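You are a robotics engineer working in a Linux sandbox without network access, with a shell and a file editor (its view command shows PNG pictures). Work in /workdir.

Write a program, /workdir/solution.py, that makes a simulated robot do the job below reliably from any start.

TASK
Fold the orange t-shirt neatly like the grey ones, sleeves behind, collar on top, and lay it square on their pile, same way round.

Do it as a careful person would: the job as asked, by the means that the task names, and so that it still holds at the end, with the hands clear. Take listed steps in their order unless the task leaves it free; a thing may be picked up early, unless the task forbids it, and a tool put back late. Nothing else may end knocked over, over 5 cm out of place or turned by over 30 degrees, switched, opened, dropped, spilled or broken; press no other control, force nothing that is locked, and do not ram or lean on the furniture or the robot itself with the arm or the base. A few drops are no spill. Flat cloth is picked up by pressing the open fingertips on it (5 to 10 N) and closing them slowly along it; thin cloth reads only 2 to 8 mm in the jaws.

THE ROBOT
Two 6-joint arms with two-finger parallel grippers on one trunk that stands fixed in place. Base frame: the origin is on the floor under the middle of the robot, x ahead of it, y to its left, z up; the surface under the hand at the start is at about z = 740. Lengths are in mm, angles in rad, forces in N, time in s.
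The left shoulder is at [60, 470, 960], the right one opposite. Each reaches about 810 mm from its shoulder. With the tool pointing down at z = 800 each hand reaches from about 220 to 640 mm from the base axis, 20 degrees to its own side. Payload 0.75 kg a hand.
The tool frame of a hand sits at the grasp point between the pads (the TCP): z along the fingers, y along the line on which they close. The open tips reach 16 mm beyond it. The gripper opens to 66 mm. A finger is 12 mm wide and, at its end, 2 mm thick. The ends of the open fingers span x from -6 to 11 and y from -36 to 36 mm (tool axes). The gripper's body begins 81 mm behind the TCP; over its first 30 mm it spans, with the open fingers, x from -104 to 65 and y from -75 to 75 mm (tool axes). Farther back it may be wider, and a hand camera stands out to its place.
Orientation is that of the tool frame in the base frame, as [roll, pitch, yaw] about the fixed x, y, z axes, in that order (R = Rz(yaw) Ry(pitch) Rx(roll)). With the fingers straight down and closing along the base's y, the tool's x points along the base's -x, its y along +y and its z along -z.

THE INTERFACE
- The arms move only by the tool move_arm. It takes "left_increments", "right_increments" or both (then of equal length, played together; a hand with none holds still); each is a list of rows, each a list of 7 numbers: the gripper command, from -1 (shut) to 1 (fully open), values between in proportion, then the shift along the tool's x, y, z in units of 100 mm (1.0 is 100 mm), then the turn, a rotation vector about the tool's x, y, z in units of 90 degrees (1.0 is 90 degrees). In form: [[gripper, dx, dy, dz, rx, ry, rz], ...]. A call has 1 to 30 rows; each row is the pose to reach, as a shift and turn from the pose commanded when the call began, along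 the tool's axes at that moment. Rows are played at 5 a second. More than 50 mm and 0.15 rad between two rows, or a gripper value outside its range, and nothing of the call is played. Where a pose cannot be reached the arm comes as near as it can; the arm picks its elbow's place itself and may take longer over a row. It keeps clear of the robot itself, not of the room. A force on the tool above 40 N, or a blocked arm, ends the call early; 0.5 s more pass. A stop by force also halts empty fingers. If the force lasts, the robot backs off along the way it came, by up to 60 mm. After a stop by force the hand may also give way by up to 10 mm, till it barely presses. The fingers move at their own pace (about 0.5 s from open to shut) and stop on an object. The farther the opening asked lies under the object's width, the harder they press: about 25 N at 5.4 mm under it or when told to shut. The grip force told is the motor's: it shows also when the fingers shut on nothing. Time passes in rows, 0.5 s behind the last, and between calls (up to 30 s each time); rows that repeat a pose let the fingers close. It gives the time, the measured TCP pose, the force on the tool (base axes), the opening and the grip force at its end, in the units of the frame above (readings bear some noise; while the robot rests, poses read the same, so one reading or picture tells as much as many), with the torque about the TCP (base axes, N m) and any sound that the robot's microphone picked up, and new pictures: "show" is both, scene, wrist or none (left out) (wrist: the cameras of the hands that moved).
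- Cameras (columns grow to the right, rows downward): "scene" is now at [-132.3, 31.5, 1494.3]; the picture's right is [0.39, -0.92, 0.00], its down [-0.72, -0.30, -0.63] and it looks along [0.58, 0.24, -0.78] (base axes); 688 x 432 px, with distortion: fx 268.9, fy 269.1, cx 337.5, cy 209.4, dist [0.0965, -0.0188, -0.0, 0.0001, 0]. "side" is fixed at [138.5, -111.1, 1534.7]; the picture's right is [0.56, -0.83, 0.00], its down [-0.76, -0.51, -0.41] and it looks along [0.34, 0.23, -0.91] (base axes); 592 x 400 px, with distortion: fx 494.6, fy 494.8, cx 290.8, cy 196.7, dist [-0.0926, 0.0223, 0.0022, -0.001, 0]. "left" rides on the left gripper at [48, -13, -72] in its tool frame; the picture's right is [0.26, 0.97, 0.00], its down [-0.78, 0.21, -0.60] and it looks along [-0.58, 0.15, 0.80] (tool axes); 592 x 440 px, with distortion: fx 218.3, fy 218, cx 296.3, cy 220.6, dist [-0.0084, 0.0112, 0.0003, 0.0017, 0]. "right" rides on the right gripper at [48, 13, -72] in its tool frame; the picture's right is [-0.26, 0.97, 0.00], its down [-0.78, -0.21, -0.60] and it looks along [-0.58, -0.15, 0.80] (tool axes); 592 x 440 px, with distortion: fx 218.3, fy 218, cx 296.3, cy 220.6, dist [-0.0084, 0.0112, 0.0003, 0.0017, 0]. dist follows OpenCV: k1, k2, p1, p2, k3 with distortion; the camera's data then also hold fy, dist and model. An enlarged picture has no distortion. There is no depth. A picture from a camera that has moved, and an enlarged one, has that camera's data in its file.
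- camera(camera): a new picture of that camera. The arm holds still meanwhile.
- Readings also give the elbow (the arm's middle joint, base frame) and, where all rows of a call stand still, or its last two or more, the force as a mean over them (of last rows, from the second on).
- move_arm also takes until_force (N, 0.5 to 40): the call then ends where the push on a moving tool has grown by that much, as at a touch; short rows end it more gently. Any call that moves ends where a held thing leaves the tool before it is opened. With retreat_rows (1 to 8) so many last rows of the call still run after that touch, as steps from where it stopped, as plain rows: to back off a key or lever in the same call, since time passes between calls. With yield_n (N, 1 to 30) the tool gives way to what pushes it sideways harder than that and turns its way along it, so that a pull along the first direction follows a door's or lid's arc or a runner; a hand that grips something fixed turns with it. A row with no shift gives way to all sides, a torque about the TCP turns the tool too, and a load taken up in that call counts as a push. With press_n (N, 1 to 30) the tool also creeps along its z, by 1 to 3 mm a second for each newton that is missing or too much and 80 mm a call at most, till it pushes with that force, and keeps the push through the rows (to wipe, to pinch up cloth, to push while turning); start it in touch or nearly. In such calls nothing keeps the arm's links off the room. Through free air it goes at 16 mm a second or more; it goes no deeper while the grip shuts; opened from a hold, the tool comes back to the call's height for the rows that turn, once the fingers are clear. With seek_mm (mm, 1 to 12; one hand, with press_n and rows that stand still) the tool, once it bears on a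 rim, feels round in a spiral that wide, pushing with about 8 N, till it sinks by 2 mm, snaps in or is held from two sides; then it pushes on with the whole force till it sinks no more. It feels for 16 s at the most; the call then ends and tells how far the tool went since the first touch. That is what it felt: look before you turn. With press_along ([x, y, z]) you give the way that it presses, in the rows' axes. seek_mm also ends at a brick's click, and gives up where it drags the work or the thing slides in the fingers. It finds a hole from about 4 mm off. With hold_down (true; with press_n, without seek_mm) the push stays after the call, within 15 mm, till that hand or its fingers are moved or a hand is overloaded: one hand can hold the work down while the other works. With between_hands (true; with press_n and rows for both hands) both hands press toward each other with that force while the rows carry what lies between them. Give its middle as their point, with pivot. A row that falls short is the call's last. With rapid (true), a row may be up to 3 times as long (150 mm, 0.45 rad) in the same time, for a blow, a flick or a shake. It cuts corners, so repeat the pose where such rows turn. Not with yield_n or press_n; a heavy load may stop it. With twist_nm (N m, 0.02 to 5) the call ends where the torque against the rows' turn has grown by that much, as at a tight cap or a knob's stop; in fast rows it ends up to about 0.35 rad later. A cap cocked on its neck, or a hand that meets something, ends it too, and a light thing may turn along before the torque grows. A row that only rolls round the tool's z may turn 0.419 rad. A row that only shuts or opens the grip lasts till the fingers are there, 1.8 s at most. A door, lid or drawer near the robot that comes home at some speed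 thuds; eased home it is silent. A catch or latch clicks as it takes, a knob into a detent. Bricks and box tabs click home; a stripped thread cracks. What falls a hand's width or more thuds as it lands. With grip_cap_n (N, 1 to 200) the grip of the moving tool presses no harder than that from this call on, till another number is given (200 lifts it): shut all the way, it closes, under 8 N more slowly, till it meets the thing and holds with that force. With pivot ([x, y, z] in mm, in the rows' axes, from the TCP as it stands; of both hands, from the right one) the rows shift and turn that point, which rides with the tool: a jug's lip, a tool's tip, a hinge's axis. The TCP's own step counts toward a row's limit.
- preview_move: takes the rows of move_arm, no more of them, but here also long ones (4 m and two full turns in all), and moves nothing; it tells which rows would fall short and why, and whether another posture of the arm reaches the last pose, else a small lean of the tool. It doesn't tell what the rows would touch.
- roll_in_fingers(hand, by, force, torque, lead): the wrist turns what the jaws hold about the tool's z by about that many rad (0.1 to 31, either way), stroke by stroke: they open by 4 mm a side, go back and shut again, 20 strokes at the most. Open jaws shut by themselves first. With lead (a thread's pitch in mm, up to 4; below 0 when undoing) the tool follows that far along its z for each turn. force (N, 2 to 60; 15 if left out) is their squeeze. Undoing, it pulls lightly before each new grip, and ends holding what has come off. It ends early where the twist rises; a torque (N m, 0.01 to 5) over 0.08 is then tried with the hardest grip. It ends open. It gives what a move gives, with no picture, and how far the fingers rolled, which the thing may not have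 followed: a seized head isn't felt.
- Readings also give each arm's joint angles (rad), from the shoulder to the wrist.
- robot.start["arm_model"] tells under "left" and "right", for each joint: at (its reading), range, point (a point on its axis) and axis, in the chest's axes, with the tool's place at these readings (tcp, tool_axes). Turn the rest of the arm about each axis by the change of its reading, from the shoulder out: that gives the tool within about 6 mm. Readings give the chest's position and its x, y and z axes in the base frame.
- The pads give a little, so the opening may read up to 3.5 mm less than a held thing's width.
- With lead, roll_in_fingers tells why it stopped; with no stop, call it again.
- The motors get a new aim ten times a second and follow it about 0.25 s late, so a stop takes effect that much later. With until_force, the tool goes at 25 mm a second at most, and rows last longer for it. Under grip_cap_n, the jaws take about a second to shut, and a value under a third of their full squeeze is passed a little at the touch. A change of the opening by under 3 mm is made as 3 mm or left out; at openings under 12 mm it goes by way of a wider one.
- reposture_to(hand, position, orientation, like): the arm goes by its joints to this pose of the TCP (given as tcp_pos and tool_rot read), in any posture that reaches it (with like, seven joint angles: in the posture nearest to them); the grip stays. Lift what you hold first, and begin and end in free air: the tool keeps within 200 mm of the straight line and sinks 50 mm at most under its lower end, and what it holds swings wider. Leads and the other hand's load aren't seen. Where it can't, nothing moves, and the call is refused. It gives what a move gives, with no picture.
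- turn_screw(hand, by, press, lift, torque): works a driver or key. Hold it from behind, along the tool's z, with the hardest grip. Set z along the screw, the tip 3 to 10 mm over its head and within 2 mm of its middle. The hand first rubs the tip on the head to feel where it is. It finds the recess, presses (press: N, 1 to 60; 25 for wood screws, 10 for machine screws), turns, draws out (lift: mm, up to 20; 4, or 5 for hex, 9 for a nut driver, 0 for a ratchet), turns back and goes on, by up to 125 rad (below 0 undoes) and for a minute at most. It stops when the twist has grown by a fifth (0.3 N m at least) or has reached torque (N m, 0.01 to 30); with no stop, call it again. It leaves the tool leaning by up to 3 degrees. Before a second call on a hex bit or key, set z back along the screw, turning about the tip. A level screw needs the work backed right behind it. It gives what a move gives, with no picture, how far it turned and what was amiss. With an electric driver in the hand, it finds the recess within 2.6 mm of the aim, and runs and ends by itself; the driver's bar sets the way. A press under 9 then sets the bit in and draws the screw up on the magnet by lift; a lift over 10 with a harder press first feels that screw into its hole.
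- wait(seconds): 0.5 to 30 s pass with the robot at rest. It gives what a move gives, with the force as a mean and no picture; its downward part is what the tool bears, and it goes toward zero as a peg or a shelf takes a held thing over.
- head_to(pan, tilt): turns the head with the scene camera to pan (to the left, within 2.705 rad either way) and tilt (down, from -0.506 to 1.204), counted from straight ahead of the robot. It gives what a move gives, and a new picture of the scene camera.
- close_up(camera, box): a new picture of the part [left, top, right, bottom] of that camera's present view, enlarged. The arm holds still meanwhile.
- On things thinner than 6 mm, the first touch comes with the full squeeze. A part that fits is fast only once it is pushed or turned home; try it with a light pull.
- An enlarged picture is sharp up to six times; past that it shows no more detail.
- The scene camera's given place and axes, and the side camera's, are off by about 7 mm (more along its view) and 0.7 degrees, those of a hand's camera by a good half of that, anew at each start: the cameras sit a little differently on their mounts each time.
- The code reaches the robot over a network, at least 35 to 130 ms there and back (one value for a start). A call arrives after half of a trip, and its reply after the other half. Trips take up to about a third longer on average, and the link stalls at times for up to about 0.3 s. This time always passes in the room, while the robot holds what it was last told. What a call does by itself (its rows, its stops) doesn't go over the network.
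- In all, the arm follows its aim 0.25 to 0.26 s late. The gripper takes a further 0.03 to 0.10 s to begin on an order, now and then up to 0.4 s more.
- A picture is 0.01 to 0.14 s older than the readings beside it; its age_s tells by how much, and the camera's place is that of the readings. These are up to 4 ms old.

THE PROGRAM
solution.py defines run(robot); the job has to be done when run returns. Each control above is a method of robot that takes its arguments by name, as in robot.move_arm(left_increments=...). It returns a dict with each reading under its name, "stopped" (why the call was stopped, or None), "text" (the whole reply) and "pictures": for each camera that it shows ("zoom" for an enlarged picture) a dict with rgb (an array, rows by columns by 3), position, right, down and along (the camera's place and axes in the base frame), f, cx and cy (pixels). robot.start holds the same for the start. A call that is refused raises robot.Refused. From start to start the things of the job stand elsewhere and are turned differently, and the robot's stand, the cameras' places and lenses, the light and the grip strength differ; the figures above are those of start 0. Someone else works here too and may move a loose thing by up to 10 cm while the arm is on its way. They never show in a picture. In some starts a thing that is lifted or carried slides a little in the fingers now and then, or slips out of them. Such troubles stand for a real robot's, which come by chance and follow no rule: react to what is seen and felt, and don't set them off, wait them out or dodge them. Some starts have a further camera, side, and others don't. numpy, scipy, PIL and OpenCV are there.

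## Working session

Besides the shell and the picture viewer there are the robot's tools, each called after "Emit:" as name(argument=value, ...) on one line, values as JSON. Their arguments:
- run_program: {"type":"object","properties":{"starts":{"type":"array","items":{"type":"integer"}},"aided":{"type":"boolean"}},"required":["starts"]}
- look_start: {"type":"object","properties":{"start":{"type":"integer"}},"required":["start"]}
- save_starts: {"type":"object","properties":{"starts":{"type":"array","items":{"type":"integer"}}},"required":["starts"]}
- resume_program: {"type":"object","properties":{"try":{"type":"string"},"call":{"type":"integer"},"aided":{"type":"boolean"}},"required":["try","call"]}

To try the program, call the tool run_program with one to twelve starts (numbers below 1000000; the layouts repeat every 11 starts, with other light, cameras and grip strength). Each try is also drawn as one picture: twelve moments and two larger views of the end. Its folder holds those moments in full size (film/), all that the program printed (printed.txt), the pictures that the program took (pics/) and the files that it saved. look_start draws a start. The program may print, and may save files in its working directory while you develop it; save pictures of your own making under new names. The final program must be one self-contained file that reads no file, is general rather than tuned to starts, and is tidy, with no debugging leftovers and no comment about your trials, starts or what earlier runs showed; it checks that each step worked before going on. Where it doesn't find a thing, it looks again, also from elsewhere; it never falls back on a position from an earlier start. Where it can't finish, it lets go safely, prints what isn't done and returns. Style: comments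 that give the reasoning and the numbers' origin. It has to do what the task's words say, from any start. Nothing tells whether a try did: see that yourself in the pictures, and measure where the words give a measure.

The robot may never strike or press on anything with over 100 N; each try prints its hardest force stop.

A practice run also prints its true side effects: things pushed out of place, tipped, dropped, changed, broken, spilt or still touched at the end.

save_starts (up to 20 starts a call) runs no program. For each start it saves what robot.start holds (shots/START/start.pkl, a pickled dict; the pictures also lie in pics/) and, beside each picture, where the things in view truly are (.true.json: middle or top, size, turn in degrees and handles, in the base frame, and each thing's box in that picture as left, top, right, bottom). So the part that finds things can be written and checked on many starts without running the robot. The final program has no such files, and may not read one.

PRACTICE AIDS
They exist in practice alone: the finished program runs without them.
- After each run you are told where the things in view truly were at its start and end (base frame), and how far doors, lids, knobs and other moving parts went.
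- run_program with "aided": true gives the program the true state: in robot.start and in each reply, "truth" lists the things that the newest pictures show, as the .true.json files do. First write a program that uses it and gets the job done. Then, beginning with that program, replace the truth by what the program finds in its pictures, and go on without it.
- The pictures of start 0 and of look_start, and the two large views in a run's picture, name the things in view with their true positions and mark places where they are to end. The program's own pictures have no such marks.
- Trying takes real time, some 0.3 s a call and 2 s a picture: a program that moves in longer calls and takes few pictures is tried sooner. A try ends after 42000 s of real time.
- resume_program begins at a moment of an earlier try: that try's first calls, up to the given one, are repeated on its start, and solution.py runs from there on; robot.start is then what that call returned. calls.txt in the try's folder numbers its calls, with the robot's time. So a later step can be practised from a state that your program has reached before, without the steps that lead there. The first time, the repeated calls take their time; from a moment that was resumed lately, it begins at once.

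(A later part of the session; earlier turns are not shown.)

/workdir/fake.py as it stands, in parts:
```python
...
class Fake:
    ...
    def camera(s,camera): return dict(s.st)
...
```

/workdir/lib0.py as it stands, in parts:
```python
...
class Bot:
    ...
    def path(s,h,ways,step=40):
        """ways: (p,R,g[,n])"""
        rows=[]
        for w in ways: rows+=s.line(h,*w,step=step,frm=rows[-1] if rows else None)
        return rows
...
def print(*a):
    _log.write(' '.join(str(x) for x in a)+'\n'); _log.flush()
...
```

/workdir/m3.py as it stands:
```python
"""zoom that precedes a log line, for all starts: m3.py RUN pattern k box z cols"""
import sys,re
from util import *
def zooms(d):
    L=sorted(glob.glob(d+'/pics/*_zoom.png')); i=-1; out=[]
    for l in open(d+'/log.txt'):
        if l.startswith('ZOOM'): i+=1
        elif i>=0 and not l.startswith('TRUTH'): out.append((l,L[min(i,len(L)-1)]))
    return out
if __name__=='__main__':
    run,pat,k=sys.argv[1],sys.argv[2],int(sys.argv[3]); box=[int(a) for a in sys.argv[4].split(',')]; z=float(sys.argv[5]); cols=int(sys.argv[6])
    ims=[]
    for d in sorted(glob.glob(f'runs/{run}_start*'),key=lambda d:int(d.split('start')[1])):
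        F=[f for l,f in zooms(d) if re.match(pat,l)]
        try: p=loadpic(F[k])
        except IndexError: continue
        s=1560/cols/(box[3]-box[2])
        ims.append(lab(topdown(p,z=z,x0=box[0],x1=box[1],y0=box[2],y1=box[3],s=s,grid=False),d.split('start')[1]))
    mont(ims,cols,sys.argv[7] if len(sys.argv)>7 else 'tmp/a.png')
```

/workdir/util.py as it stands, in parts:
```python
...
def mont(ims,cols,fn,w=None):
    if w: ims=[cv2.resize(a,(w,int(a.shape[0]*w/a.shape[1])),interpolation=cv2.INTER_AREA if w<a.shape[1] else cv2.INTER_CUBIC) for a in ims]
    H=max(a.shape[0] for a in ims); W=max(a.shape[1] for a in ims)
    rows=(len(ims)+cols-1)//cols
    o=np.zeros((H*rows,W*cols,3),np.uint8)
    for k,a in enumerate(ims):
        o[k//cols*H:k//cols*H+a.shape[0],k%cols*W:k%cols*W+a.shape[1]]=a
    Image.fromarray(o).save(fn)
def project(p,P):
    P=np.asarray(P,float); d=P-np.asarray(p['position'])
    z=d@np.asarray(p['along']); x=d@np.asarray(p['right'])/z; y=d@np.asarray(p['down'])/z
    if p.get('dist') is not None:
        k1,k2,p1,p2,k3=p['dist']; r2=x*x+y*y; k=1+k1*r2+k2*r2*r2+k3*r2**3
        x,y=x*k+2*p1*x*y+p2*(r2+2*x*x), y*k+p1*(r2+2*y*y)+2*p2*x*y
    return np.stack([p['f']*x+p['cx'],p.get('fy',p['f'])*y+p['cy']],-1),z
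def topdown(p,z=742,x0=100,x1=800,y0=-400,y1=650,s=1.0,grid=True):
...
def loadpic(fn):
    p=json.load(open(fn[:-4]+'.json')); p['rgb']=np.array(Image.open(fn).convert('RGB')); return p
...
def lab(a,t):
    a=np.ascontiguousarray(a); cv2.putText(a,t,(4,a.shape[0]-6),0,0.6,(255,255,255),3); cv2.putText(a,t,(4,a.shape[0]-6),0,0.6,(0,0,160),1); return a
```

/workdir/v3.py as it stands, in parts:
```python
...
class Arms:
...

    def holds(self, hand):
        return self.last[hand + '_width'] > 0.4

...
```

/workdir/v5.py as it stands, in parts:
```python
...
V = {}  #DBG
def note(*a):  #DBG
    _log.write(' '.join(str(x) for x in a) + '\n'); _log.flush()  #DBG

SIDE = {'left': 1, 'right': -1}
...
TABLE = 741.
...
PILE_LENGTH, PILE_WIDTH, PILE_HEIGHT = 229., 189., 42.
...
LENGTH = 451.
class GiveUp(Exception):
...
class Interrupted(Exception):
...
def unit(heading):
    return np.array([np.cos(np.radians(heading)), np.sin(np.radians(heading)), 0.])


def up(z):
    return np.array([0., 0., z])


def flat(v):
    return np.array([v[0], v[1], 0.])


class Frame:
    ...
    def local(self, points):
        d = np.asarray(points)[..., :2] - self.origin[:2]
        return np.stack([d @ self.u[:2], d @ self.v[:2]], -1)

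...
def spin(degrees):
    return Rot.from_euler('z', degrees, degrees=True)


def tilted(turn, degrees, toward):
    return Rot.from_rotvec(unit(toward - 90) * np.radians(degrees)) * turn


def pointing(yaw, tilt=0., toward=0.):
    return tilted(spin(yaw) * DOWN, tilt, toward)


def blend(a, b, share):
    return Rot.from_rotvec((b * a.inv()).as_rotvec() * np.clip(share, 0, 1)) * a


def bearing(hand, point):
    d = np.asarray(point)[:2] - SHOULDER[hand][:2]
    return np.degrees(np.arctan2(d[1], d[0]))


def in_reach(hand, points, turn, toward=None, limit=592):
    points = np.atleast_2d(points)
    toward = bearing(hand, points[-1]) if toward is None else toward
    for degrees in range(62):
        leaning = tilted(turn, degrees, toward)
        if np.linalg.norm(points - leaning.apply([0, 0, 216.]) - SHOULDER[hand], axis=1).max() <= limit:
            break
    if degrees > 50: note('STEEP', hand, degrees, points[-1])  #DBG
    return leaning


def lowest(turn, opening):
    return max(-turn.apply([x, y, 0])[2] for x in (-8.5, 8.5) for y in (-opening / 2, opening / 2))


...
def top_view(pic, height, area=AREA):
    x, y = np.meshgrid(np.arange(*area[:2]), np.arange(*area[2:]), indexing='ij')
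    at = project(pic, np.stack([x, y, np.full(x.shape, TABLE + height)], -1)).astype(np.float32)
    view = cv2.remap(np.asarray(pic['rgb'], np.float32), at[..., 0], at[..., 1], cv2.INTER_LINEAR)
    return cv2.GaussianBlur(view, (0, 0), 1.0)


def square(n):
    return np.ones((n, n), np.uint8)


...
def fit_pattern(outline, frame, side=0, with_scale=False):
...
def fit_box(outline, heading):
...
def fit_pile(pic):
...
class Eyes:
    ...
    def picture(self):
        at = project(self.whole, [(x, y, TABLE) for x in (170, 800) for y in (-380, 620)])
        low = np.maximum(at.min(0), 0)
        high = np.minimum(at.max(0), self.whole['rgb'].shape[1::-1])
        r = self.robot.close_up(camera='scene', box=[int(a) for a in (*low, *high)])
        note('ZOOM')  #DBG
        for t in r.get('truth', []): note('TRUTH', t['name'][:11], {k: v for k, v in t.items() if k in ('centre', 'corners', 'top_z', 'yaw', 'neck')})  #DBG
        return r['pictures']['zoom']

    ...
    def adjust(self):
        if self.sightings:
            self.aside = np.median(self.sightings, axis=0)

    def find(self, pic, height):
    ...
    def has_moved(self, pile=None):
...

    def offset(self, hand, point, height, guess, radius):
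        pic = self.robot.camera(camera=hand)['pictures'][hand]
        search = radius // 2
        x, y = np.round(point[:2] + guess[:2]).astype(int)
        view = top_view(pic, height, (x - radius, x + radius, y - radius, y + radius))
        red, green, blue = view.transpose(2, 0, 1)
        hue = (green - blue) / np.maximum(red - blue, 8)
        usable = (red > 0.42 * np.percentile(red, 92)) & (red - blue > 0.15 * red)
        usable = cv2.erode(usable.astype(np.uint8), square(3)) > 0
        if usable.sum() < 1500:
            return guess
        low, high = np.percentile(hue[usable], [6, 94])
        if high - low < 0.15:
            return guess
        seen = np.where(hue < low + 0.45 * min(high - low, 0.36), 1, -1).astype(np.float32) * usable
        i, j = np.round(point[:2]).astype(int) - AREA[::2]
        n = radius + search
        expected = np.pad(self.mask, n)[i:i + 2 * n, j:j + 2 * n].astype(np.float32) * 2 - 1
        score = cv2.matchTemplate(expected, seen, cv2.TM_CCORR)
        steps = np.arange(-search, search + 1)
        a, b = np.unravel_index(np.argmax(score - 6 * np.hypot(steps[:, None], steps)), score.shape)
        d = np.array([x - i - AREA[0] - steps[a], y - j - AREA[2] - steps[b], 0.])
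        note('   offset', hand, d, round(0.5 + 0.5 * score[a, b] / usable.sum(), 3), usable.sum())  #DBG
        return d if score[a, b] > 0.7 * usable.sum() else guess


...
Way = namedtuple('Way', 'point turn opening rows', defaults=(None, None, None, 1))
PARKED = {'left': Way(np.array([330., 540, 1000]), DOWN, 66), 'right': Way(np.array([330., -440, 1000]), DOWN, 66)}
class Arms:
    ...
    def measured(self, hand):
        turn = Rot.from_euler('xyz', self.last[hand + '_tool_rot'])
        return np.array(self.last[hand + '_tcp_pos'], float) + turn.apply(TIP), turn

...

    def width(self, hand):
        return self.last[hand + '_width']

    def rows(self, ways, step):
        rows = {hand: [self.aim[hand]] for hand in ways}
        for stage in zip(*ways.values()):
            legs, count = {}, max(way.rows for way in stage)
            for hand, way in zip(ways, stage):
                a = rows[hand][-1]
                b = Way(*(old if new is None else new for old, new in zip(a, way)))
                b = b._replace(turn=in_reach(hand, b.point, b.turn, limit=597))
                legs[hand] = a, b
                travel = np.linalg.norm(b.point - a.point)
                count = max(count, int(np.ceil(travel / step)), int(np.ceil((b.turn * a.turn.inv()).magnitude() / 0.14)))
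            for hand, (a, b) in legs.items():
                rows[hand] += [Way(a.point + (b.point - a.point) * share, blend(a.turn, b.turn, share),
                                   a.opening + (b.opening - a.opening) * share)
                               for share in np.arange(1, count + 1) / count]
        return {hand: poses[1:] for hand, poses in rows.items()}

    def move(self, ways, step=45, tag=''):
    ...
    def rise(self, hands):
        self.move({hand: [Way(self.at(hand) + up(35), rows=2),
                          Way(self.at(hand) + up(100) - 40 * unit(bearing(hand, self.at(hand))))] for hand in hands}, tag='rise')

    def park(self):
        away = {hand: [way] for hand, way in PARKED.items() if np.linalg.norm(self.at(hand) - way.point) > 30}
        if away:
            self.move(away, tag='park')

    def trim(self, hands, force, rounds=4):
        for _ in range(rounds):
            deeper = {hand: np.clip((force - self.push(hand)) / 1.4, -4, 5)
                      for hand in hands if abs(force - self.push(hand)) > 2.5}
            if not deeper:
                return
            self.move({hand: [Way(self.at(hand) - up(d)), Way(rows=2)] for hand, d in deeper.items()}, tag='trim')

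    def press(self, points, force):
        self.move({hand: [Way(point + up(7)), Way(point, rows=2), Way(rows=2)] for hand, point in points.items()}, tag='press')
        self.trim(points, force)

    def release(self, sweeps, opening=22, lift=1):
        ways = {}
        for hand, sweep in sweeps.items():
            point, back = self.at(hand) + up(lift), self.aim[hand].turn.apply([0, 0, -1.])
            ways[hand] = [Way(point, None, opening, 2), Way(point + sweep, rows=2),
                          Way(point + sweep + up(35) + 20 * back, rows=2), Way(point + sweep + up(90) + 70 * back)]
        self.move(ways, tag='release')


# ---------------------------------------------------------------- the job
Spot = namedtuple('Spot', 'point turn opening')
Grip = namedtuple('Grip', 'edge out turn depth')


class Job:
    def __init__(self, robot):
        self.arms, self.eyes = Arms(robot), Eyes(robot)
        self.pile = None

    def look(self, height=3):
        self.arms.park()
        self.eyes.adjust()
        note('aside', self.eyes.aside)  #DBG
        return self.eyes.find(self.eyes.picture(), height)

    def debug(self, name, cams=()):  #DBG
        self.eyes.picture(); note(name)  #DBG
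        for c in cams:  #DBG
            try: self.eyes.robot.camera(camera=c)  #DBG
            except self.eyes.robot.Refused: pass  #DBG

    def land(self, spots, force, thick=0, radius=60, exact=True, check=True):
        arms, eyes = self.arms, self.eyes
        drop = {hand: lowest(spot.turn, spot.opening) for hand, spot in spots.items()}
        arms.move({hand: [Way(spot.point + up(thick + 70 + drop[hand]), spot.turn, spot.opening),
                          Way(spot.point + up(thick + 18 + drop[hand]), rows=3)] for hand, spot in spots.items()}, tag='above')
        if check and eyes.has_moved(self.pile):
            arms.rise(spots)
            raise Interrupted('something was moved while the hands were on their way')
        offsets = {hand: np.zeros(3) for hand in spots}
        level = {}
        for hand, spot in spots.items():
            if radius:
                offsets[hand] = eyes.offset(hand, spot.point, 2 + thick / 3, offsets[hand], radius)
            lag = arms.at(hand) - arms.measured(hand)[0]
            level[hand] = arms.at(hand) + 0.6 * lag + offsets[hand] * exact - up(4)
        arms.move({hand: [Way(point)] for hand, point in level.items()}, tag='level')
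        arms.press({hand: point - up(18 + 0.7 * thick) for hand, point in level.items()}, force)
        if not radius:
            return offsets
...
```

View /workdir/tmp/o.png

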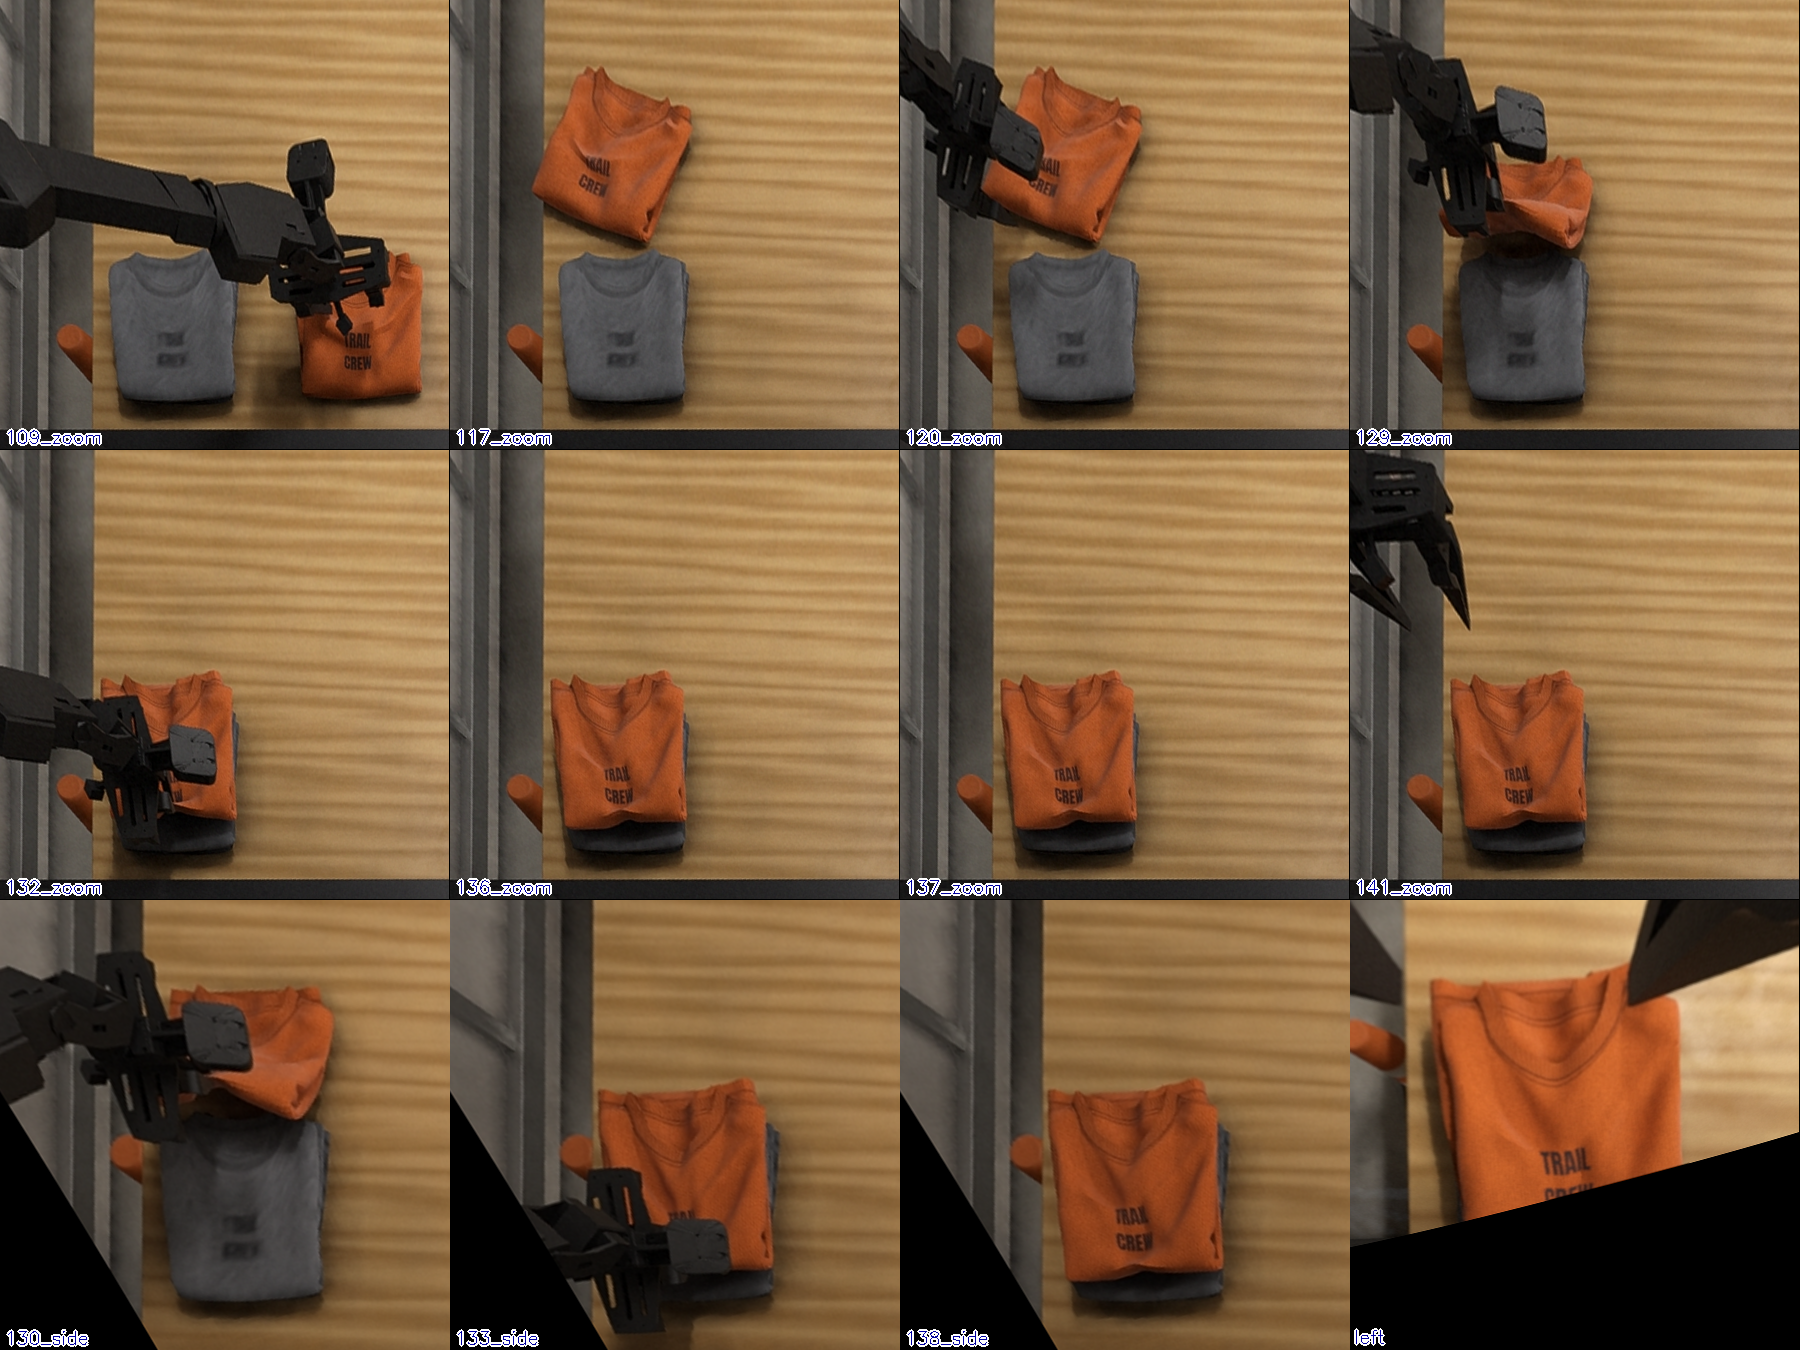

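```bash
cd /workdir; cat > tmp/a.py <<'E'
import sys,re; sys.path.insert(0,'/workdir')
from util import *
from m3 import zooms
ims=[]
for s in (110,112,113,114,119,120,121):
    run=f'runs/011_start{s}'; L=open(run+'/log.txt').read().split('\n')
    f=[f for l,f in zooms(run) if l.startswith('laid')][0]; p=loadpic(f)
    k=L.index('laid'); arr=lambda t:np.array(t.split(),float)
    aside=arr(re.search(r'\[(.*?)\]',[l for l in L[:k] if l.startswith('aside')][-1])[1])
    scale=float([l for l in L if l.startswith('shirt')][0].split()[2])
    p['position']=np.array(p['position'])+(np.array(p['position'])-[440,0,741])*(1/scale-1)+aside
    tips=[];
    for h in 'lr':
        t=arr(re.search(r'p=\[(.*?)\]',[l for l in L[:k] if l.startswith('lay') and f' {h} p=' in l][-1])[1])
        o=arr(re.search(r'\[(.*?)\]',[l for l in L[:k] if l.startswith('   offset '+h)][-1])[1]); tips.append(t-o)
    c=np.mean(tips,0); H=150; sc=1.5
    a=topdown(p,z=750,x0=c[0]-H-30,x1=c[0]+H-30,y0=c[1]-H,y1=c[1]+H,s=sc,grid=False)
    for t in tips:
        q=p['position']+(t-p['position'])*(750-p['position'][2])/(t[2]-p['position'][2])
        cv2.circle(a,(int((c[1]+H-q[1])*sc),int((c[0]+H-30-q[0])*sc)),4,(0,255,255),-1)
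    ims.append(lab(a,str(s)))
mont(ims,4,'tmp/o.png')
E
python3 tmp/a.py
```

```text
(no output)
```

View /workdir/tmp/o.png

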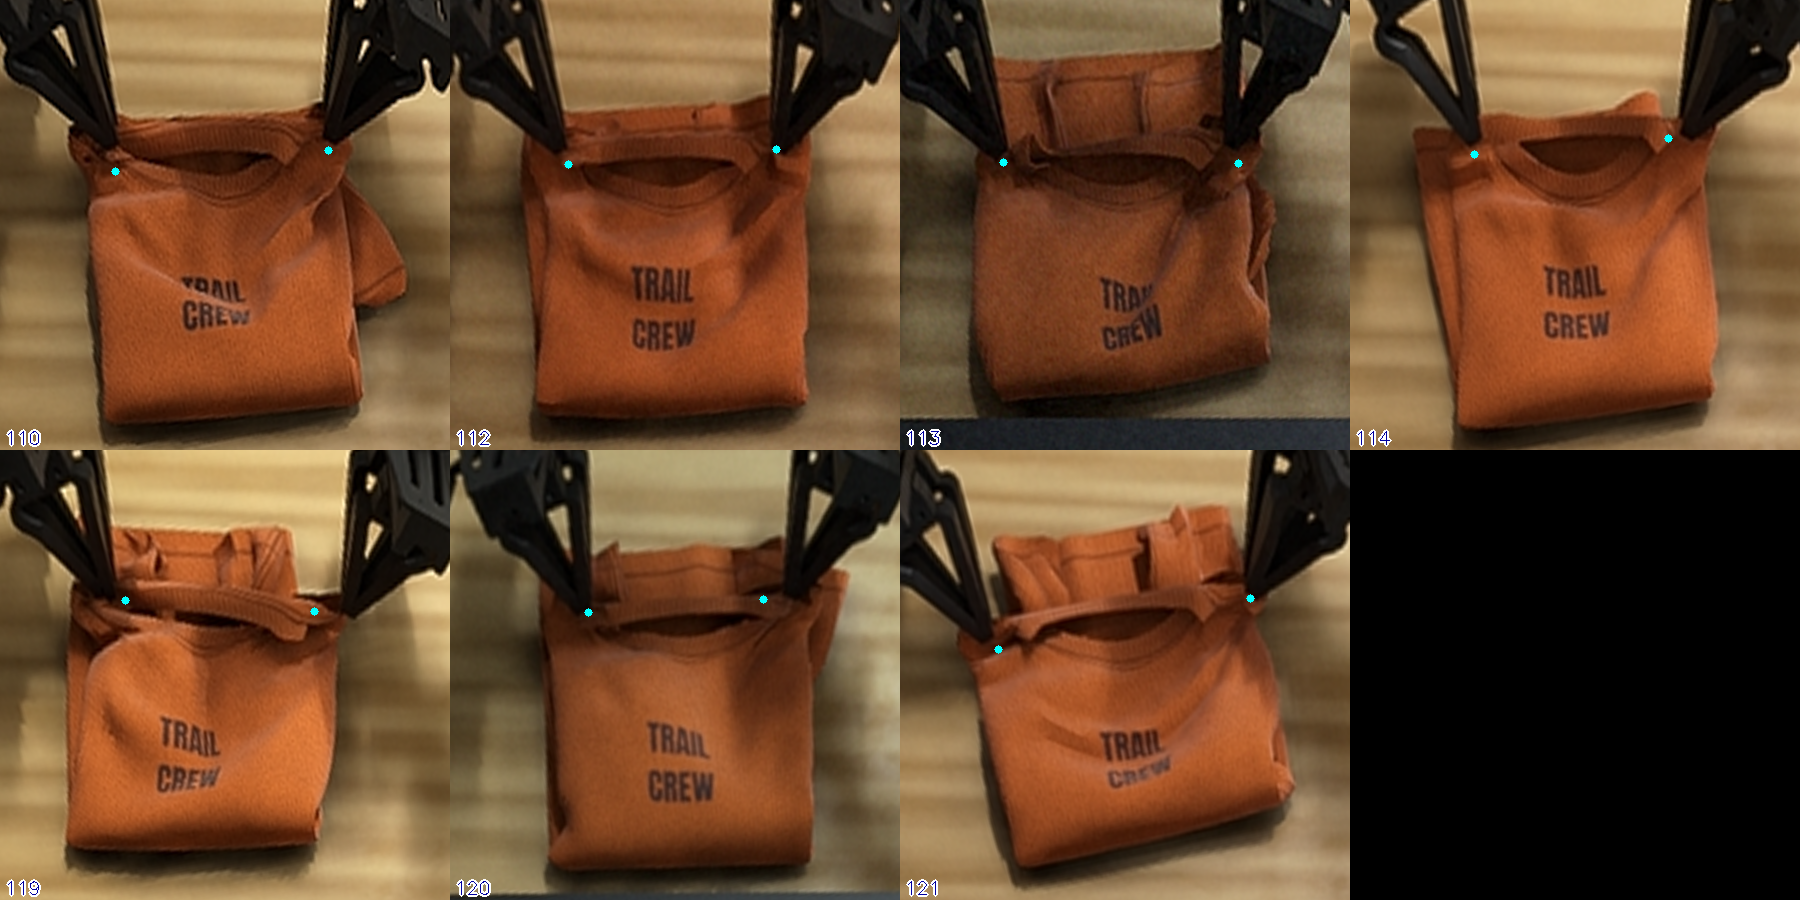

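```bash
cd /workdir; python3 - <<'E'
s=open('/workdir/v5.py').read()
head=s[:s.index("# ---------------------------------------------------------------- the job")]
head=head.replace("('centre', 'corners', 'top_z', 'yaw', 'neck')","('centre', 'corners', 'top_z', 'yaw', 'neck', 'own_corners')")
head=head.replace("toward=None, limit=592):","toward=None, limit=586):").replace("b.turn, limit=597))","b.turn, limit=590))")
head=head.replace('''    def offset(self, hand, point''','''    def fingertip(self, expected):
        x, y = np.round(expected[:2]).astype(int)
        view = top_view(self.pic, expected[2] - TABLE, (x - 40, x + 60, y - 45, y + 45))
        red, green, blue = view.transpose(2, 0, 1)
        black = (red < 0.4 * np.percentile(red, 80)) & (blue > 0.55 * red)
        count, labels, stats, _ = cv2.connectedComponentsWithStats(cv2.morphologyEx(black.astype(np.uint8), cv2.MORPH_OPEN, square(3)))
        if count < 2 or stats[1:, cv2.CC_STAT_AREA].max() < 300:
            return expected
        points = np.argwhere(labels == 1 + np.argmax(stats[1:, cv2.CC_STAT_AREA]))
        end = points[points[:, 0] < points[:, 0].min() + 5].mean(0) + (x - 40, y - 45)
        return np.append(end, expected[2]) if np.linalg.norm(end - expected[:2]) < 35 else expected

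    def offset(self, hand, point''')
head=head.replace('''        self.move(ways, tag='release')
''','''        self.move(ways, tag='release')

    def let_go(self):
        busy = [hand for hand in SIDE if self.at(hand)[2] < PARKED[hand].point[2] - 30]
        if busy:
            self.move({hand: [Way(self.at(hand) + up(6), None, max(30, self.aim[hand].opening), 3)] for hand in busy}, tag='letgo')
            self.rise(busy)
''')
job='''# ---------------------------------------------------------------- the job
Spot = namedtuple('Spot', 'point turn opening')
Grip = namedtuple('Grip', 'edge out turn depth')


def trailing(height, length, friction=0.6):
    lying = length / 2
    for _ in range(20):
        sag = friction * lying
        lying = (lying + length - np.sqrt(height ** 2 + 2 * sag * height)) / 2
    return sag * np.arccosh(1 + height / sag) + lying


class Job:
    def __init__(self, robot):
        self.arms, self.eyes = Arms(robot), Eyes(robot)
        self.pile = None

    def look(self, height=3):
        self.arms.park()
        self.eyes.adjust()
        note('aside', self.eyes.aside)  #DBG
        return self.eyes.find(self.eyes.picture(), height)

    def debug(self, name, cams=()):  #DBG
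        self.eyes.picture(); note(name)  #DBG
        for c in cams:  #DBG
            try: self.eyes.robot.camera(camera=c)  #DBG
            except self.eyes.robot.Refused: pass  #DBG

    def until(self, aim, is_done, act, tries=3):
        for attempt in range(tries + 1):
            if is_done():
                return
            if attempt == tries:
                raise GiveUp(f'could not {aim}')
            try:
                act()
            except Interrupted as reason:
                print(f'While trying to {aim}: {reason}.')
                note('INTERRUPTED', aim, reason)  #DBG
                self.arms.let_go()

    def land(self, spots, force, thick=0, by_sight=True, check=True):
        arms, eyes = self.arms, self.eyes
        drop = {hand: lowest(spot.turn, spot.opening) for hand, spot in spots.items()}
        arms.move({hand: [Way(spot.point + up(thick + 70 + drop[hand]), spot.turn, spot.opening),
                          Way(spot.point + up(thick + 18 + drop[hand]), rows=3)] for hand, spot in spots.items()}, tag='above')
        if check and eyes.has_moved(self.pile):
            raise Interrupted('something was moved while the hands were on their way')
        offsets = {hand: np.zeros(3) for hand in spots}
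        level = {}
        for hand, spot in spots.items():
            if by_sight:
                offsets[hand] = eyes.offset(hand, spot.point, 2 + thick / 3, offsets[hand], 60)
            level[hand] = arms.at(hand) + 0.6 * (arms.at(hand) - arms.measured(hand)[0]) + offsets[hand]
        far = {hand: point for hand, point in level.items() if np.linalg.norm(flat(point - arms.at(hand))) > 6}
        if far:
            arms.move({hand: [Way(arms.at(hand) + up(30)), Way(point + up(40), rows=2), Way(point, rows=2)] for hand, point in far.items()}, tag='level')
        arms.press({hand: point - up(22 + 0.7 * thick) for hand, point in level.items()}, force)
        if not by_sight:
            return offsets

        def miss(hand):
            tips = arms.measured(hand)[0]
            offsets[hand] = eyes.offset(hand, spots[hand].point, tips[2] - TABLE - drop[hand] + 3, offsets[hand], 60)
            note('   miss', hand, flat(spots[hand].point + offsets[hand] - tips))  #DBG
            return flat(spots[hand].point + offsets[hand] - tips)

        misses = {hand: miss(hand) for hand in spots}
        again = {hand: arms.at(hand) + m for hand, m in misses.items() if np.linalg.norm(m) > 8}
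        if again:
            arms.move({hand: [Way(arms.at(hand) + up(45 + thick), rows=2), Way(), Way(point + up(45 + thick)), Way(point + up(20))]
                       for hand, point in again.items()}, tag='hop')
            arms.press(again, force)
            for hand in again:
                miss(hand)
        eyes.sightings += [eyes.aside + offset for offset in offsets.values()]
        return offsets

    def pinch(self, grips, thick=0):
        arms, held = self.arms, {}
        for attempt in range(3):
            todo = {hand: grip._replace(depth=grip.depth + 6 * attempt) for hand, grip in grips.items() if hand not in held}
            spots, span = {}, {}
            for hand, grip in todo.items():
                span[hand] = np.linalg.norm(flat(grip.turn.apply([0, 0.5, 0])))
                opening = min(66, (grip.depth + 14 + thick / 2) / (2 * span[hand]))
                depth = min(grip.depth, 2 * span[hand] * opening - 11)
                spots[hand] = Spot(grip.edge + grip.out * (opening * span[hand] - depth), grip.turn, opening)
            offsets = self.land(spots, V['fP'], thick, check=attempt == 0)
            ways, found = {}, {}
            for hand, grip in todo.items():
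                wide = spots[hand].opening
                inner = arms.measured(hand)[0] - grip.out * wide * span[hand] - offsets[hand]
                found[hand] = flat(inner) + up(TABLE), offsets[hand]
                shift = -grip.out * (wide * span[hand] + 3) - up(lowest(grip.turn, wide) - lowest(grip.turn, 0))
                shut = arms.at(hand) + shift
                ways[hand] = [Way(shut - shift * 13 / wide, None, 13, 4), Way(shut, None, 0), Way(shut + up(3), rows=3),
                              Way(shut + up(34 + thick / 2), rows=3), Way()]
            arms.move(ways, tag='pinch')
            held.update({hand: found[hand] for hand in todo if arms.holds(hand)})
            empty = [hand for hand in todo if hand not in held]
            if not empty:
                return held
            note('MISSED', empty)  #DBG
            arms.move({hand: [Way(arms.at(hand) - up(14))] for hand in empty}, tag='back')
            arms.release({hand: grips[hand].out * 20 for hand in empty}, opening=30)
        raise Interrupted('the cloth does not come up in the fingers')

    def carry(self, ways, step, tag=''):
        self.arms.move(ways, step, tag)
        if not all(self.arms.holds(hand) for hand in ways):
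            raise Interrupted('the cloth slipped out of the fingers')

    # -- step 1
    def find_shirt(self):
        eyes, outline = self.eyes, self.look()
        guess = Frame((outline[:, 0].max() - LENGTH, (outline[:, 1].min() + outline[:, 1].max()) / 2), 0)
        shirt, scale, fit = fit_pattern(outline, guess, with_scale=True)
        eyes.along = eyes.along + (np.array(eyes.pic['position']) - shirt(230 * scale, 0)) * (1 / scale - 1)
        self.shirt, _, fit = fit_pattern(eyes.find(eyes.raw, 3), shirt)
        note('shirt', self.shirt, scale, fit)  #DBG

    def lies_ready(self):
        self.shirt, _, fit = fit_pattern(self.look(), self.shirt)
        note('shirt', self.shirt, fit)  #DBG
        corner = self.shirt(0, 166.5)
        return 282 < corner[0] < 315 and corner[1] < 170 and abs(self.shirt.heading) < 6

    def slide(self):
        arms, shirt = self.arms, self.shirt
        goal = Frame((294, np.clip(shirt.origin[1], -25, -12)), 0)
        spots = {}
        for hand, side in SIDE.items():
            start, end = shirt(V['uS'], side * V['vS']), goal(V['uS'], side * V['vS'])
            spots[hand] = Spot(start, in_reach(hand, [end, start], pointing(bearing(hand, start)), limit=578), 50)
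        self.land(spots, 6, by_sight=False)
        ways = {}
        for hand in SIDE:
            at = shirt.local(arms.measured(hand)[0])
            travel = goal(*at) - shirt(*at)
            travel *= 1 + 5 / max(5, np.linalg.norm(travel))
            ways[hand] = [Way(arms.at(hand) + travel, spin(goal.heading - shirt.heading) * arms.aim[hand].turn)]
        self.shirt = goal
        arms.move(ways, step=12, tag='slide')
        arms.rise(SIDE)

    # -- step 2
    def corner(self, near, out):
        outline = self.eyes.outline
        close = outline[np.linalg.norm(outline - near[:2], axis=1) < 45]
        if not len(close):
            return near
        return near + out * (np.max((close - near[:2]) @ out[:2]) + 2)

    def side_is_folded(self, side):
        outline = self.look()
        if side < 0 and fit_box(outline, self.shirt.heading).width < 225 and np.ptp(self.shirt.local(outline)[:, 1]) < 300:
            return True
        self.shirt, _, fit = fit_pattern(outline, self.shirt, side=-1)
        note('shirt', self.shirt, fit, 'out', (self.shirt.local(outline)[:, 1] * side).max())  #DBG
        return (self.shirt.local(outline)[:, 1] * side).max() < 175

    def fold_side(self, side):
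        arms, shirt = self.arms, self.shirt
        cuff, hem = ('left', 'right')[::side]
        corners = {hem: (0, side * 166.5), cuff: (342, side * 257)}
        yaw = {hem: side * 50, cuff: -side * 19}
        grips = {}
        for hand in SIDE:
            heading = shirt.heading + yaw[hand]
            out = unit(heading + side * 90)
            edge = self.corner(shirt(*corners[hand]), out)
            note('   corner', hand, edge - shirt(*corners[hand]))  #DBG
            grips[hand] = Grip(edge, out, in_reach(hand, [edge, edge - 45 * out], pointing(heading), heading, 580), V['dA'] if hand == hem else V['dB'])
        held = self.pinch(grips)
        goal = Frame(np.array([V['xG'], side * V['yG'], 0]) - np.mean([offset for _, offset in held.values()], 0), side * V['aG'])
        drag, arc = {}, {}
        for hand, (point, offset) in held.items():
            u, v = shirt.local(point)
            is_hem = hand == hem
            v_end = 2 * (V['EA'] if is_hem else V['EB'] + 3) - side * v
            z_end, sweep = (V['zA'], V['swA']) if is_hem else (V['zB'], V['swB'])
            toward = side * 80 if is_hem else None
            start = goal(u, v, 18) + offset
            first = in_reach(hand, start, pointing(goal.heading + yaw[hand]), toward)
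            last = in_reach(hand, goal(u, side * (v_end - sweep), z_end) + offset,
                            pointing(goal.heading + yaw[hand], V['tA'] * is_hem, side * 80), toward)
            drag[hand], arc[hand] = [Way(start, first)], []
            radius = (side * v - v_end) / 2
            for k in range(1, 13):
                angle = np.pi * k / 12
                point = goal(u, v - side * radius * (1 - np.cos(angle)), 18 + (z_end - 18) * k / 12 + 0.8 * radius * np.sin(angle))
                arc[hand].append(Way(point + offset, blend(first, last, k / 10)))
        self.shirt = goal
        self.carry(drag, step=18, tag='drag')
        self.carry(arc, step=35, tag='arc')
        arms.release({hem: -side * goal.v * V['swA'], cuff: -side * goal.v * V['swB']})

    # -- step 3
    def is_turned(self):
        self.strip = fit_box(self.look(6), self.shirt.heading)
        note('strip', self.strip)  #DBG
        collar = self.strip.frame(self.strip.length / 2, 0)
        return abs(self.strip.frame.heading + 180) < 14 and 272 < collar[0] < 350 and abs(collar[1]) < 70

    def turn_strip(self):
        arms, strip = self.arms, self.strip.frame
        goal = Frame((V['xT'], V['yT']), -180)
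        arm = {'right': V['aC'], 'left': -V['aH']}
        angle = goal.heading - strip.heading
        legs = int(np.ceil(abs(angle) / 30))

        def lying(share):
            late = np.clip(2.5 * share - 1.5, 0, 1) if legs > 2 else share
            return Frame(strip.origin + (goal.origin - strip.origin) * [late, share, 0], strip.heading + angle * share)

        def pose(hand, share):
            frame = lying(share)
            point = frame(arm[hand] + np.sign(arm[hand]) * V['spR'] * min(1, 6 * share), 0)
            turn = pointing(bearing(hand, strip.origin) + angle * (share - 0.5), 15, bearing(hand, frame.origin))
            return point, in_reach(hand, point - up(8), turn, limit=582)

        self.land({hand: Spot(*pose(hand, 0), 0) for hand in SIDE}, V['fR'], thick=12, by_sight=False)
        for leg in range(legs):
            ways = {}
            for hand in SIDE:
                point, turn = pose(hand, leg / legs)
                keep = arms.at(hand) - point - up(lowest(turn, 0))
                poses = [pose(hand, (leg + k / 4) / legs) for k in range(1, 5)]
                ways[hand] = [Way(p + keep + up(lowest(t, 0)), t) for p, t in poses] + [Way(rows=2)]
            self.shirt = lying((leg + 1) / legs)
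            arms.move(ways, step=22, tag='turn')
            if leg < legs - 1:
                arms.trim(SIDE, V['fR'], rounds=2)
        arms.rise(SIDE)

    # -- step 4
    def is_halved(self):
        self.packet = fit_box(self.look(12), 0)
        note('packet', self.packet)  #DBG
        return self.packet.length < 300

    def fold_over(self):
        arms, eyes = self.arms, self.eyes
        outline = eyes.find(eyes.raw, 6)
        box = fit_box(outline, 0)
        if box.length < LENGTH - 60 or box.width > 240:
            raise GiveUp('the shirt no longer lies as a strip')
        at = box.frame.local(outline) + [box.length / 2, 0]

        def middle(near, far):
            part = at[(at[:, 0] > near) & (at[:, 0] < far), 1]
            left, right = np.median(part[part > 0]), np.median(part[part < 0])
            return box.frame((near + far - box.length) / 2, (left + right) / 2), left - right

        (collar, width), (hem, hem_width) = middle(50, 110), middle(box.length - 130, box.length - 40)
        heading = np.degrees(np.arctan2(*(hem - collar)[1::-1]))
        strip = Frame(collar - 80 * unit(heading), heading)
        note('axis', strip, round(width), round(hem_width))  #DBG
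        grips = {}
        for hand, side in SIDE.items():
            edge = strip(14, side * V['vF'])
            yaw = heading - side * 90
            turn = tilted(pointing(yaw, V['tO'], yaw), V['tS'], heading)
            grips[hand] = Grip(edge, -strip.u, in_reach(hand, edge, turn, yaw, 580), V['dS'])
        held = self.pinch(grips, thick=8)
        grasp = np.mean([strip.local(point)[0] for point, _ in held.values()])
        back, height = (V['xb'] - strip.origin[0]) / strip.u[0], V['hF']
        hem = back + trailing(height - 10, LENGTH - grasp)
        stop = hem - grasp + V['ovF'] - V['short']
        note('   grasp', grasp, 'back', back, 'hem', hem, strip(hem, 0), [strip.local(point) for point, _ in held.values()])  #DBG
        lift, peel, lay = {}, {}, {}
        for hand, (point, offset) in held.items():
            u, v = strip.local(point)
            yaw = heading - SIDE[hand] * 90
            level = pointing(yaw, V['tO'], yaw)
            lift[hand] = [Way(strip(u - 12, v, 55) + offset), Way(strip((u + back) / 2 - 10, v, 0.5 * (55 + height)) + offset, level),
                          Way(strip(back + u - grasp, v, height) + offset), Way()]
            top = min(height, V['hP'])
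            peel[hand] = [Way(strip(stop - V['slope'] * (top - V['zF']) + grasp - u, v, top) + offset, tilted(level, V['tF'] / 2, heading + 180))]
            lay[hand] = [Way(strip(stop + grasp - u, v, V['zF']) + offset, tilted(level, V['tF'], heading + 180)), Way()]
        self.carry(lift, step=22, tag='lift')
        self.debug('lifted', ['left', 'right'])  #DBG
        self.carry(peel, step=25, tag='peel')
        self.debug('peeled', ['left', 'right'])  #DBG
        self.carry(lay, step=22, tag='lay')
        at = strip.local(eyes.find(eyes.picture(), 6))
        note('laid', strip)  #DBG
        self.debug('lay2', ['left', 'right'])  #DBG
        edge = np.percentile(at[(abs(at[:, 1]) < 45) & (at[:, 0] > stop - 30), 0], 25)
        tips = np.mean([strip.local(eyes.fingertip(arms.measured(hand)[0] - offset + up(4))) for hand, (_, offset) in held.items()], 0)
        across = np.mean([strip.local(point)[1] for point, _ in held.values()])
        rest = strip.u * np.clip(edge - grasp + V['ovF'] - tips[0], 0, 80) + strip.v * np.clip(across - tips[1], -20, 20)
        note('   edge', edge, 'tips', tips, 'stop', stop, 'rest', rest)  #DBG
        self.carry({hand: [Way(arms.at(hand) + rest, rows=3), Way()] for hand in SIDE}, step=15, tag='rest')
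        self.debug('pulled')  #DBG
        arms.release({hand: strip.u * V['swF'] for hand in SIDE}, opening=V['opF'])

    # -- step 5
    def find_pile(self):
        self.pile = fit_pile(self.eyes.pic)
        if self.pile is None:
            raise GiveUp('the pile of grey shirts is not to be seen')

    def is_behind_pile(self):
        self.packet = fit_box(self.look(12), 0)
        self.find_pile()
        u, v = self.pile.local(self.packet.frame.origin)
        note('shifted', self.packet, 'pile', self.pile, round(u), round(v))  #DBG
        return 250 < u < 350 and abs(v) < 40 and abs(self.packet.frame.heading - self.pile.heading) < 25

    def shift(self):
        arms, packet, pile = self.arms, self.packet.frame, self.pile
        u, v = pile.local(packet.origin)
        path = [pile(V['uB'] - 15, -215)] * int(v < -215 and u < 260) + [pile(V['uB'], 0)]
        start = packet(V['uM'], 0)
        yaw = bearing('left', (start + path[0]) / 2)
        turn = in_reach('left', [start] + path, pointing(yaw), yaw, limit=578)
        self.land({'left': Spot(start, turn, V['opM'])}, V['fM'], thick=16, by_sight=False)
        grasp = packet.local(arms.measured('left')[0])
        for k, point in enumerate(path):
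            share = (k + 1) / len(path)
            goal = Frame(point, packet.heading + (pile.heading - packet.heading) * share)(*grasp)
            travel = flat(goal - arms.measured('left')[0])
            arms.move({'left': [Way(arms.at('left') + travel, spin((pile.heading - packet.heading) * share) * turn), Way(rows=2)]}, step=14, tag='shift')
            if share < 1:
                arms.trim(['left'], V['fM'], 2)
        arms.rise(['left'])

    # -- step 6
    def draw_onto(self):
        arms, packet, pile = self.arms, self.packet, self.pile
        frame = packet.frame
        turn = pointing(frame.heading - 90, V['tY'], frame.heading)
        point, offset = self.pinch({'left': Grip(frame(-packet.length / 2, 0), -frame.u, turn, V['dY'])}, thick=18)['left']
        u, v = frame.local(point)
        note('   pinched at', u + packet.length / 2, v)  #DBG

        def way(along, height, tilt):
            return Way(pile(along, v, PILE_HEIGHT + height) + offset, pointing(pile.heading - 90, tilt, pile.heading))

        rim, high, low = PILE_LENGTH / 2 - V['rY'], V['hY'], V['zY']
        self.carry({'left': [Way(point + offset - 15 * pile.u + up(55)), way(rim + 45, high, V['tC']), way(rim, high, V['tC'])]}, step=15, tag='Y1')
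        self.debug('hang', ['side'])  #DBG
        u += V['ovY']
        self.carry({'left': [way(rim + (u - rim) * np.sin(a), low + (high - low) * np.cos(a) ** V['pY'], V['tC'] + (V['tE'] - V['tC']) * np.sin(a))
                             for a in np.radians([18, 36, 54, 72, 89.9])]}, step=15, tag='Y2')
        self.debug('there', ['side'])  #DBG
        arms.release({'left': -pile.u * V['swY']}, opening=V['opY'])

    def is_on_pile(self):
        self.packet = fit_box(self.look(PILE_HEIGHT + 12), 0)
        note('placed', self.packet, self.pile.local(self.packet.frame.origin), self.packet.frame.heading - self.pile.heading)  #DBG
        return np.linalg.norm(self.pile.local(self.packet.frame.origin)) < 100

    def do(self):
        self.find_shirt()
        self.until('slide the shirt within reach', self.lies_ready, self.slide)
        for side, name in ((1, 'left'), (-1, 'right')):
            self.until(f'fold the {name} side in', lambda: self.side_is_folded(side), lambda: self.fold_side(side))
        self.until('turn the strip round', self.is_turned, self.turn_strip)
        self.until('fold the collar end over', self.is_halved, self.fold_over)
        self.until('bring it behind the pile', self.is_behind_pile, self.shift)
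        self.draw_onto()
        self.is_on_pile()
        self.debug('end', ['side'])  #DBG
        self.arms.move({'left': [Way(self.pile(-5, 0, 235), pointing(0, 25, 0), 66)]}); self.debug('over', ['left'])  #DBG


DEF = dict(EA=86, EB=96, dA=37, dB=36, zA=18, zB=22, swA=12, swB=22, tA=30, fP=8, uS=362, vS=128, xG=281, yG=35, aG=6,
           aC=130, aH=130, fR=9, spR=3, xT=520, yT=-10,
           vF=66, tO=22, tS=5, dS=38, xb=225, hF=135, hP=135, slope=0.9, ovF=22, short=30, zF=30, tF=20, swF=25, opF=26,
           uM=0, opM=66, fM=6, uB=290, tY=10, dY=42, rY=10, hY=60, zY=18, ovY=-14, pY=1, tC=15, tE=10, swY=15, opY=32)
VARS = {}


def run(robot):
    V.update(DEF); V.update(VARS.get(robot.start['pictures']['scene']['f'], {})); note(VARS.get(robot.start['pictures']['scene']['f']))
    job = Job(robot)
    try:
        job.do()
    except (GiveUp, Interrupted, robot.Refused) as reason:
        print('Not done:', reason); note('GIVEUP', reason)
        job.arms.let_go(); job.arms.park(); job.debug('end', ['side'])
'''
head=head.replace('''    def width(self, hand):
        return self.last[hand + '_width']''','''    def holds(self, hand):
        return self.last[hand + '_width'] > 0.4''')
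open('/workdir/v5.py','w').write(head+job)
E
cat > tmp/a.py <<'E'
import sys,re,os; sys.path.insert(0,'/workdir')
from util import *
from m3 import zooms
os.chdir('/workdir/tmp'); import v5; os.chdir('/workdir')
for s in (110,112,113,114,119,120,121):
    run=f'runs/011_start{s}'; L=open(run+'/log.txt').read().split('\n')
    f=[f for l,f in zooms(run) if l.startswith('laid')][0]; p=loadpic(f)
    k=L.index('laid'); arr=lambda t:np.array(t.split(),float)
    aside=arr(re.search(r'\[(.*?)\]',[l for l in L[:k] if l.startswith('aside')][-1])[1])
    scale=float([l for l in L if l.startswith('shirt')][0].split()[2])
    p['position']=np.array(p['position'])+(np.array(p['position'])-[440,0,741])*(1/scale-1)+aside
    e=v5.Eyes.__new__(v5.Eyes); e.pic=p; out=[]
    for h in 'lr':
        t=arr(re.search(r'p=\[(.*?)\]',[l for l in L[:k] if l.startswith('lay') and f' {h} p=' in l][-1])[1])
        o=arr(re.search(r'\[(.*?)\]',[l for l in L[:k] if l.startswith('   offset '+h)][-1])[1]); t=t-o+[0,0,4]
        out.append(e.fingertip(t)-t)
    print(s,*out)
E
python3 tmp/a.py
```

```text
110 [30.3 17.5  0. ] [0. 0. 0.]
112 [18.1 15.9  0. ] [0. 0. 0.]
113 [10.7  7.9  0. ] [0. 0. 0.]
114 [10.2  3.2  0. ] [0. 0. 0.]
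119 [0. 0. 0.] [0. 0. 0.]
120 [5.7 6.7 0. ] [0. 0. 0.]
121 [13.2 16.   0. ] [ 19.8 -17.2   0. ]
```

Emit:
save_starts(starts=[122,123,124,125,126,127,128,129,130,131,132,133,134,135,136,137,138,139,140,141])

```text
shots/122: start.pkl, pics/000_scene.true.json, pics/000_right.true.json, pics/000_left.true.json, pics/000_side.true.json
shots/123: start.pkl, pics/000_scene.true.json, pics/000_right.true.json, pics/000_left.true.json, pics/000_side.true.json
shots/124: start.pkl, pics/000_scene.true.json, pics/000_right.true.json, pics/000_left.true.json, pics/000_side.true.json
shots/125: start.pkl, pics/000_scene.true.json, pics/000_right.true.json, pics/000_left.true.json, pics/000_side.true.json
shots/126: start.pkl, pics/000_scene.true.json, pics/000_right.true.json, pics/000_left.true.json, pics/000_side.true.json
shots/127: start.pkl, pics/000_scene.true.json, pics/000_right.true.json, pics/000_left.true.json, pics/000_side.true.json
shots/128: start.pkl, pics/000_scene.true.json, pics/000_right.true.json, pics/000_left.true.json, pics/000_side.true.json
shots/129: start.pkl, pics/000_scene.true.json, pics/000_right.true.json, pics/000_left.true.json, pics/000_side.true.json
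shots/130: start.pkl, pics/000_scene.true.json, pics/000_right.true.json, pics/000_left.true.json, pics/000_side.true.json
shots/131: start.pkl, pics/000_scene.true.json, pics/000_right.true.json, pics/000_left.true.json, pics/000_side.true.json
shots/132: start.pkl, pics/000_scene.true.json, pics/000_right.true.json, pics/000_left.true.json, pics/000_side.true.json
shots/133: start.pkl, pics/000_scene.true.json, pics/000_right.true.json, pics/000_left.true.json, pics/000_side.true.json
shots/134: start.pkl, pics/000_scene.true.json, pics/000_right.true.json, pics/000_left.true.json, pics/000_side.true.json
shots/135: start.pkl, pics/000_scene.true.json, pics/000_right.true.json, pics/000_left.true.json, pics/000_side.true.json
shots/136: start.pkl, pics/000_scene.true.json, pics/000_right.true.json, pics/000_left.true.json, pics/000_side.true.json
shots/137: start.pkl, pics/000_scene.true.json, pics/000_right.true.json, pics/000_left.true.json, pics/000_side.true.json
shots/138: start.pkl, pics/000_scene.true.json, pics/000_right.true.json, pics/000_left.true.json, pics/000_side.true.json
shots/139: start.pkl, pics/000_scene.true.json, pics/000_right.true.json, pics/000_left.true.json, pics/000_side.true.json
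shots/140: start.pkl, pics/000_scene.true.json, pics/000_right.true.json, pics/000_left.true.json, pics/000_side.true.json
shots/141: start.pkl, pics/000_scene.true.json, pics/000_right.true.json, pics/000_left.true.json, pics/000_side.true.json
```

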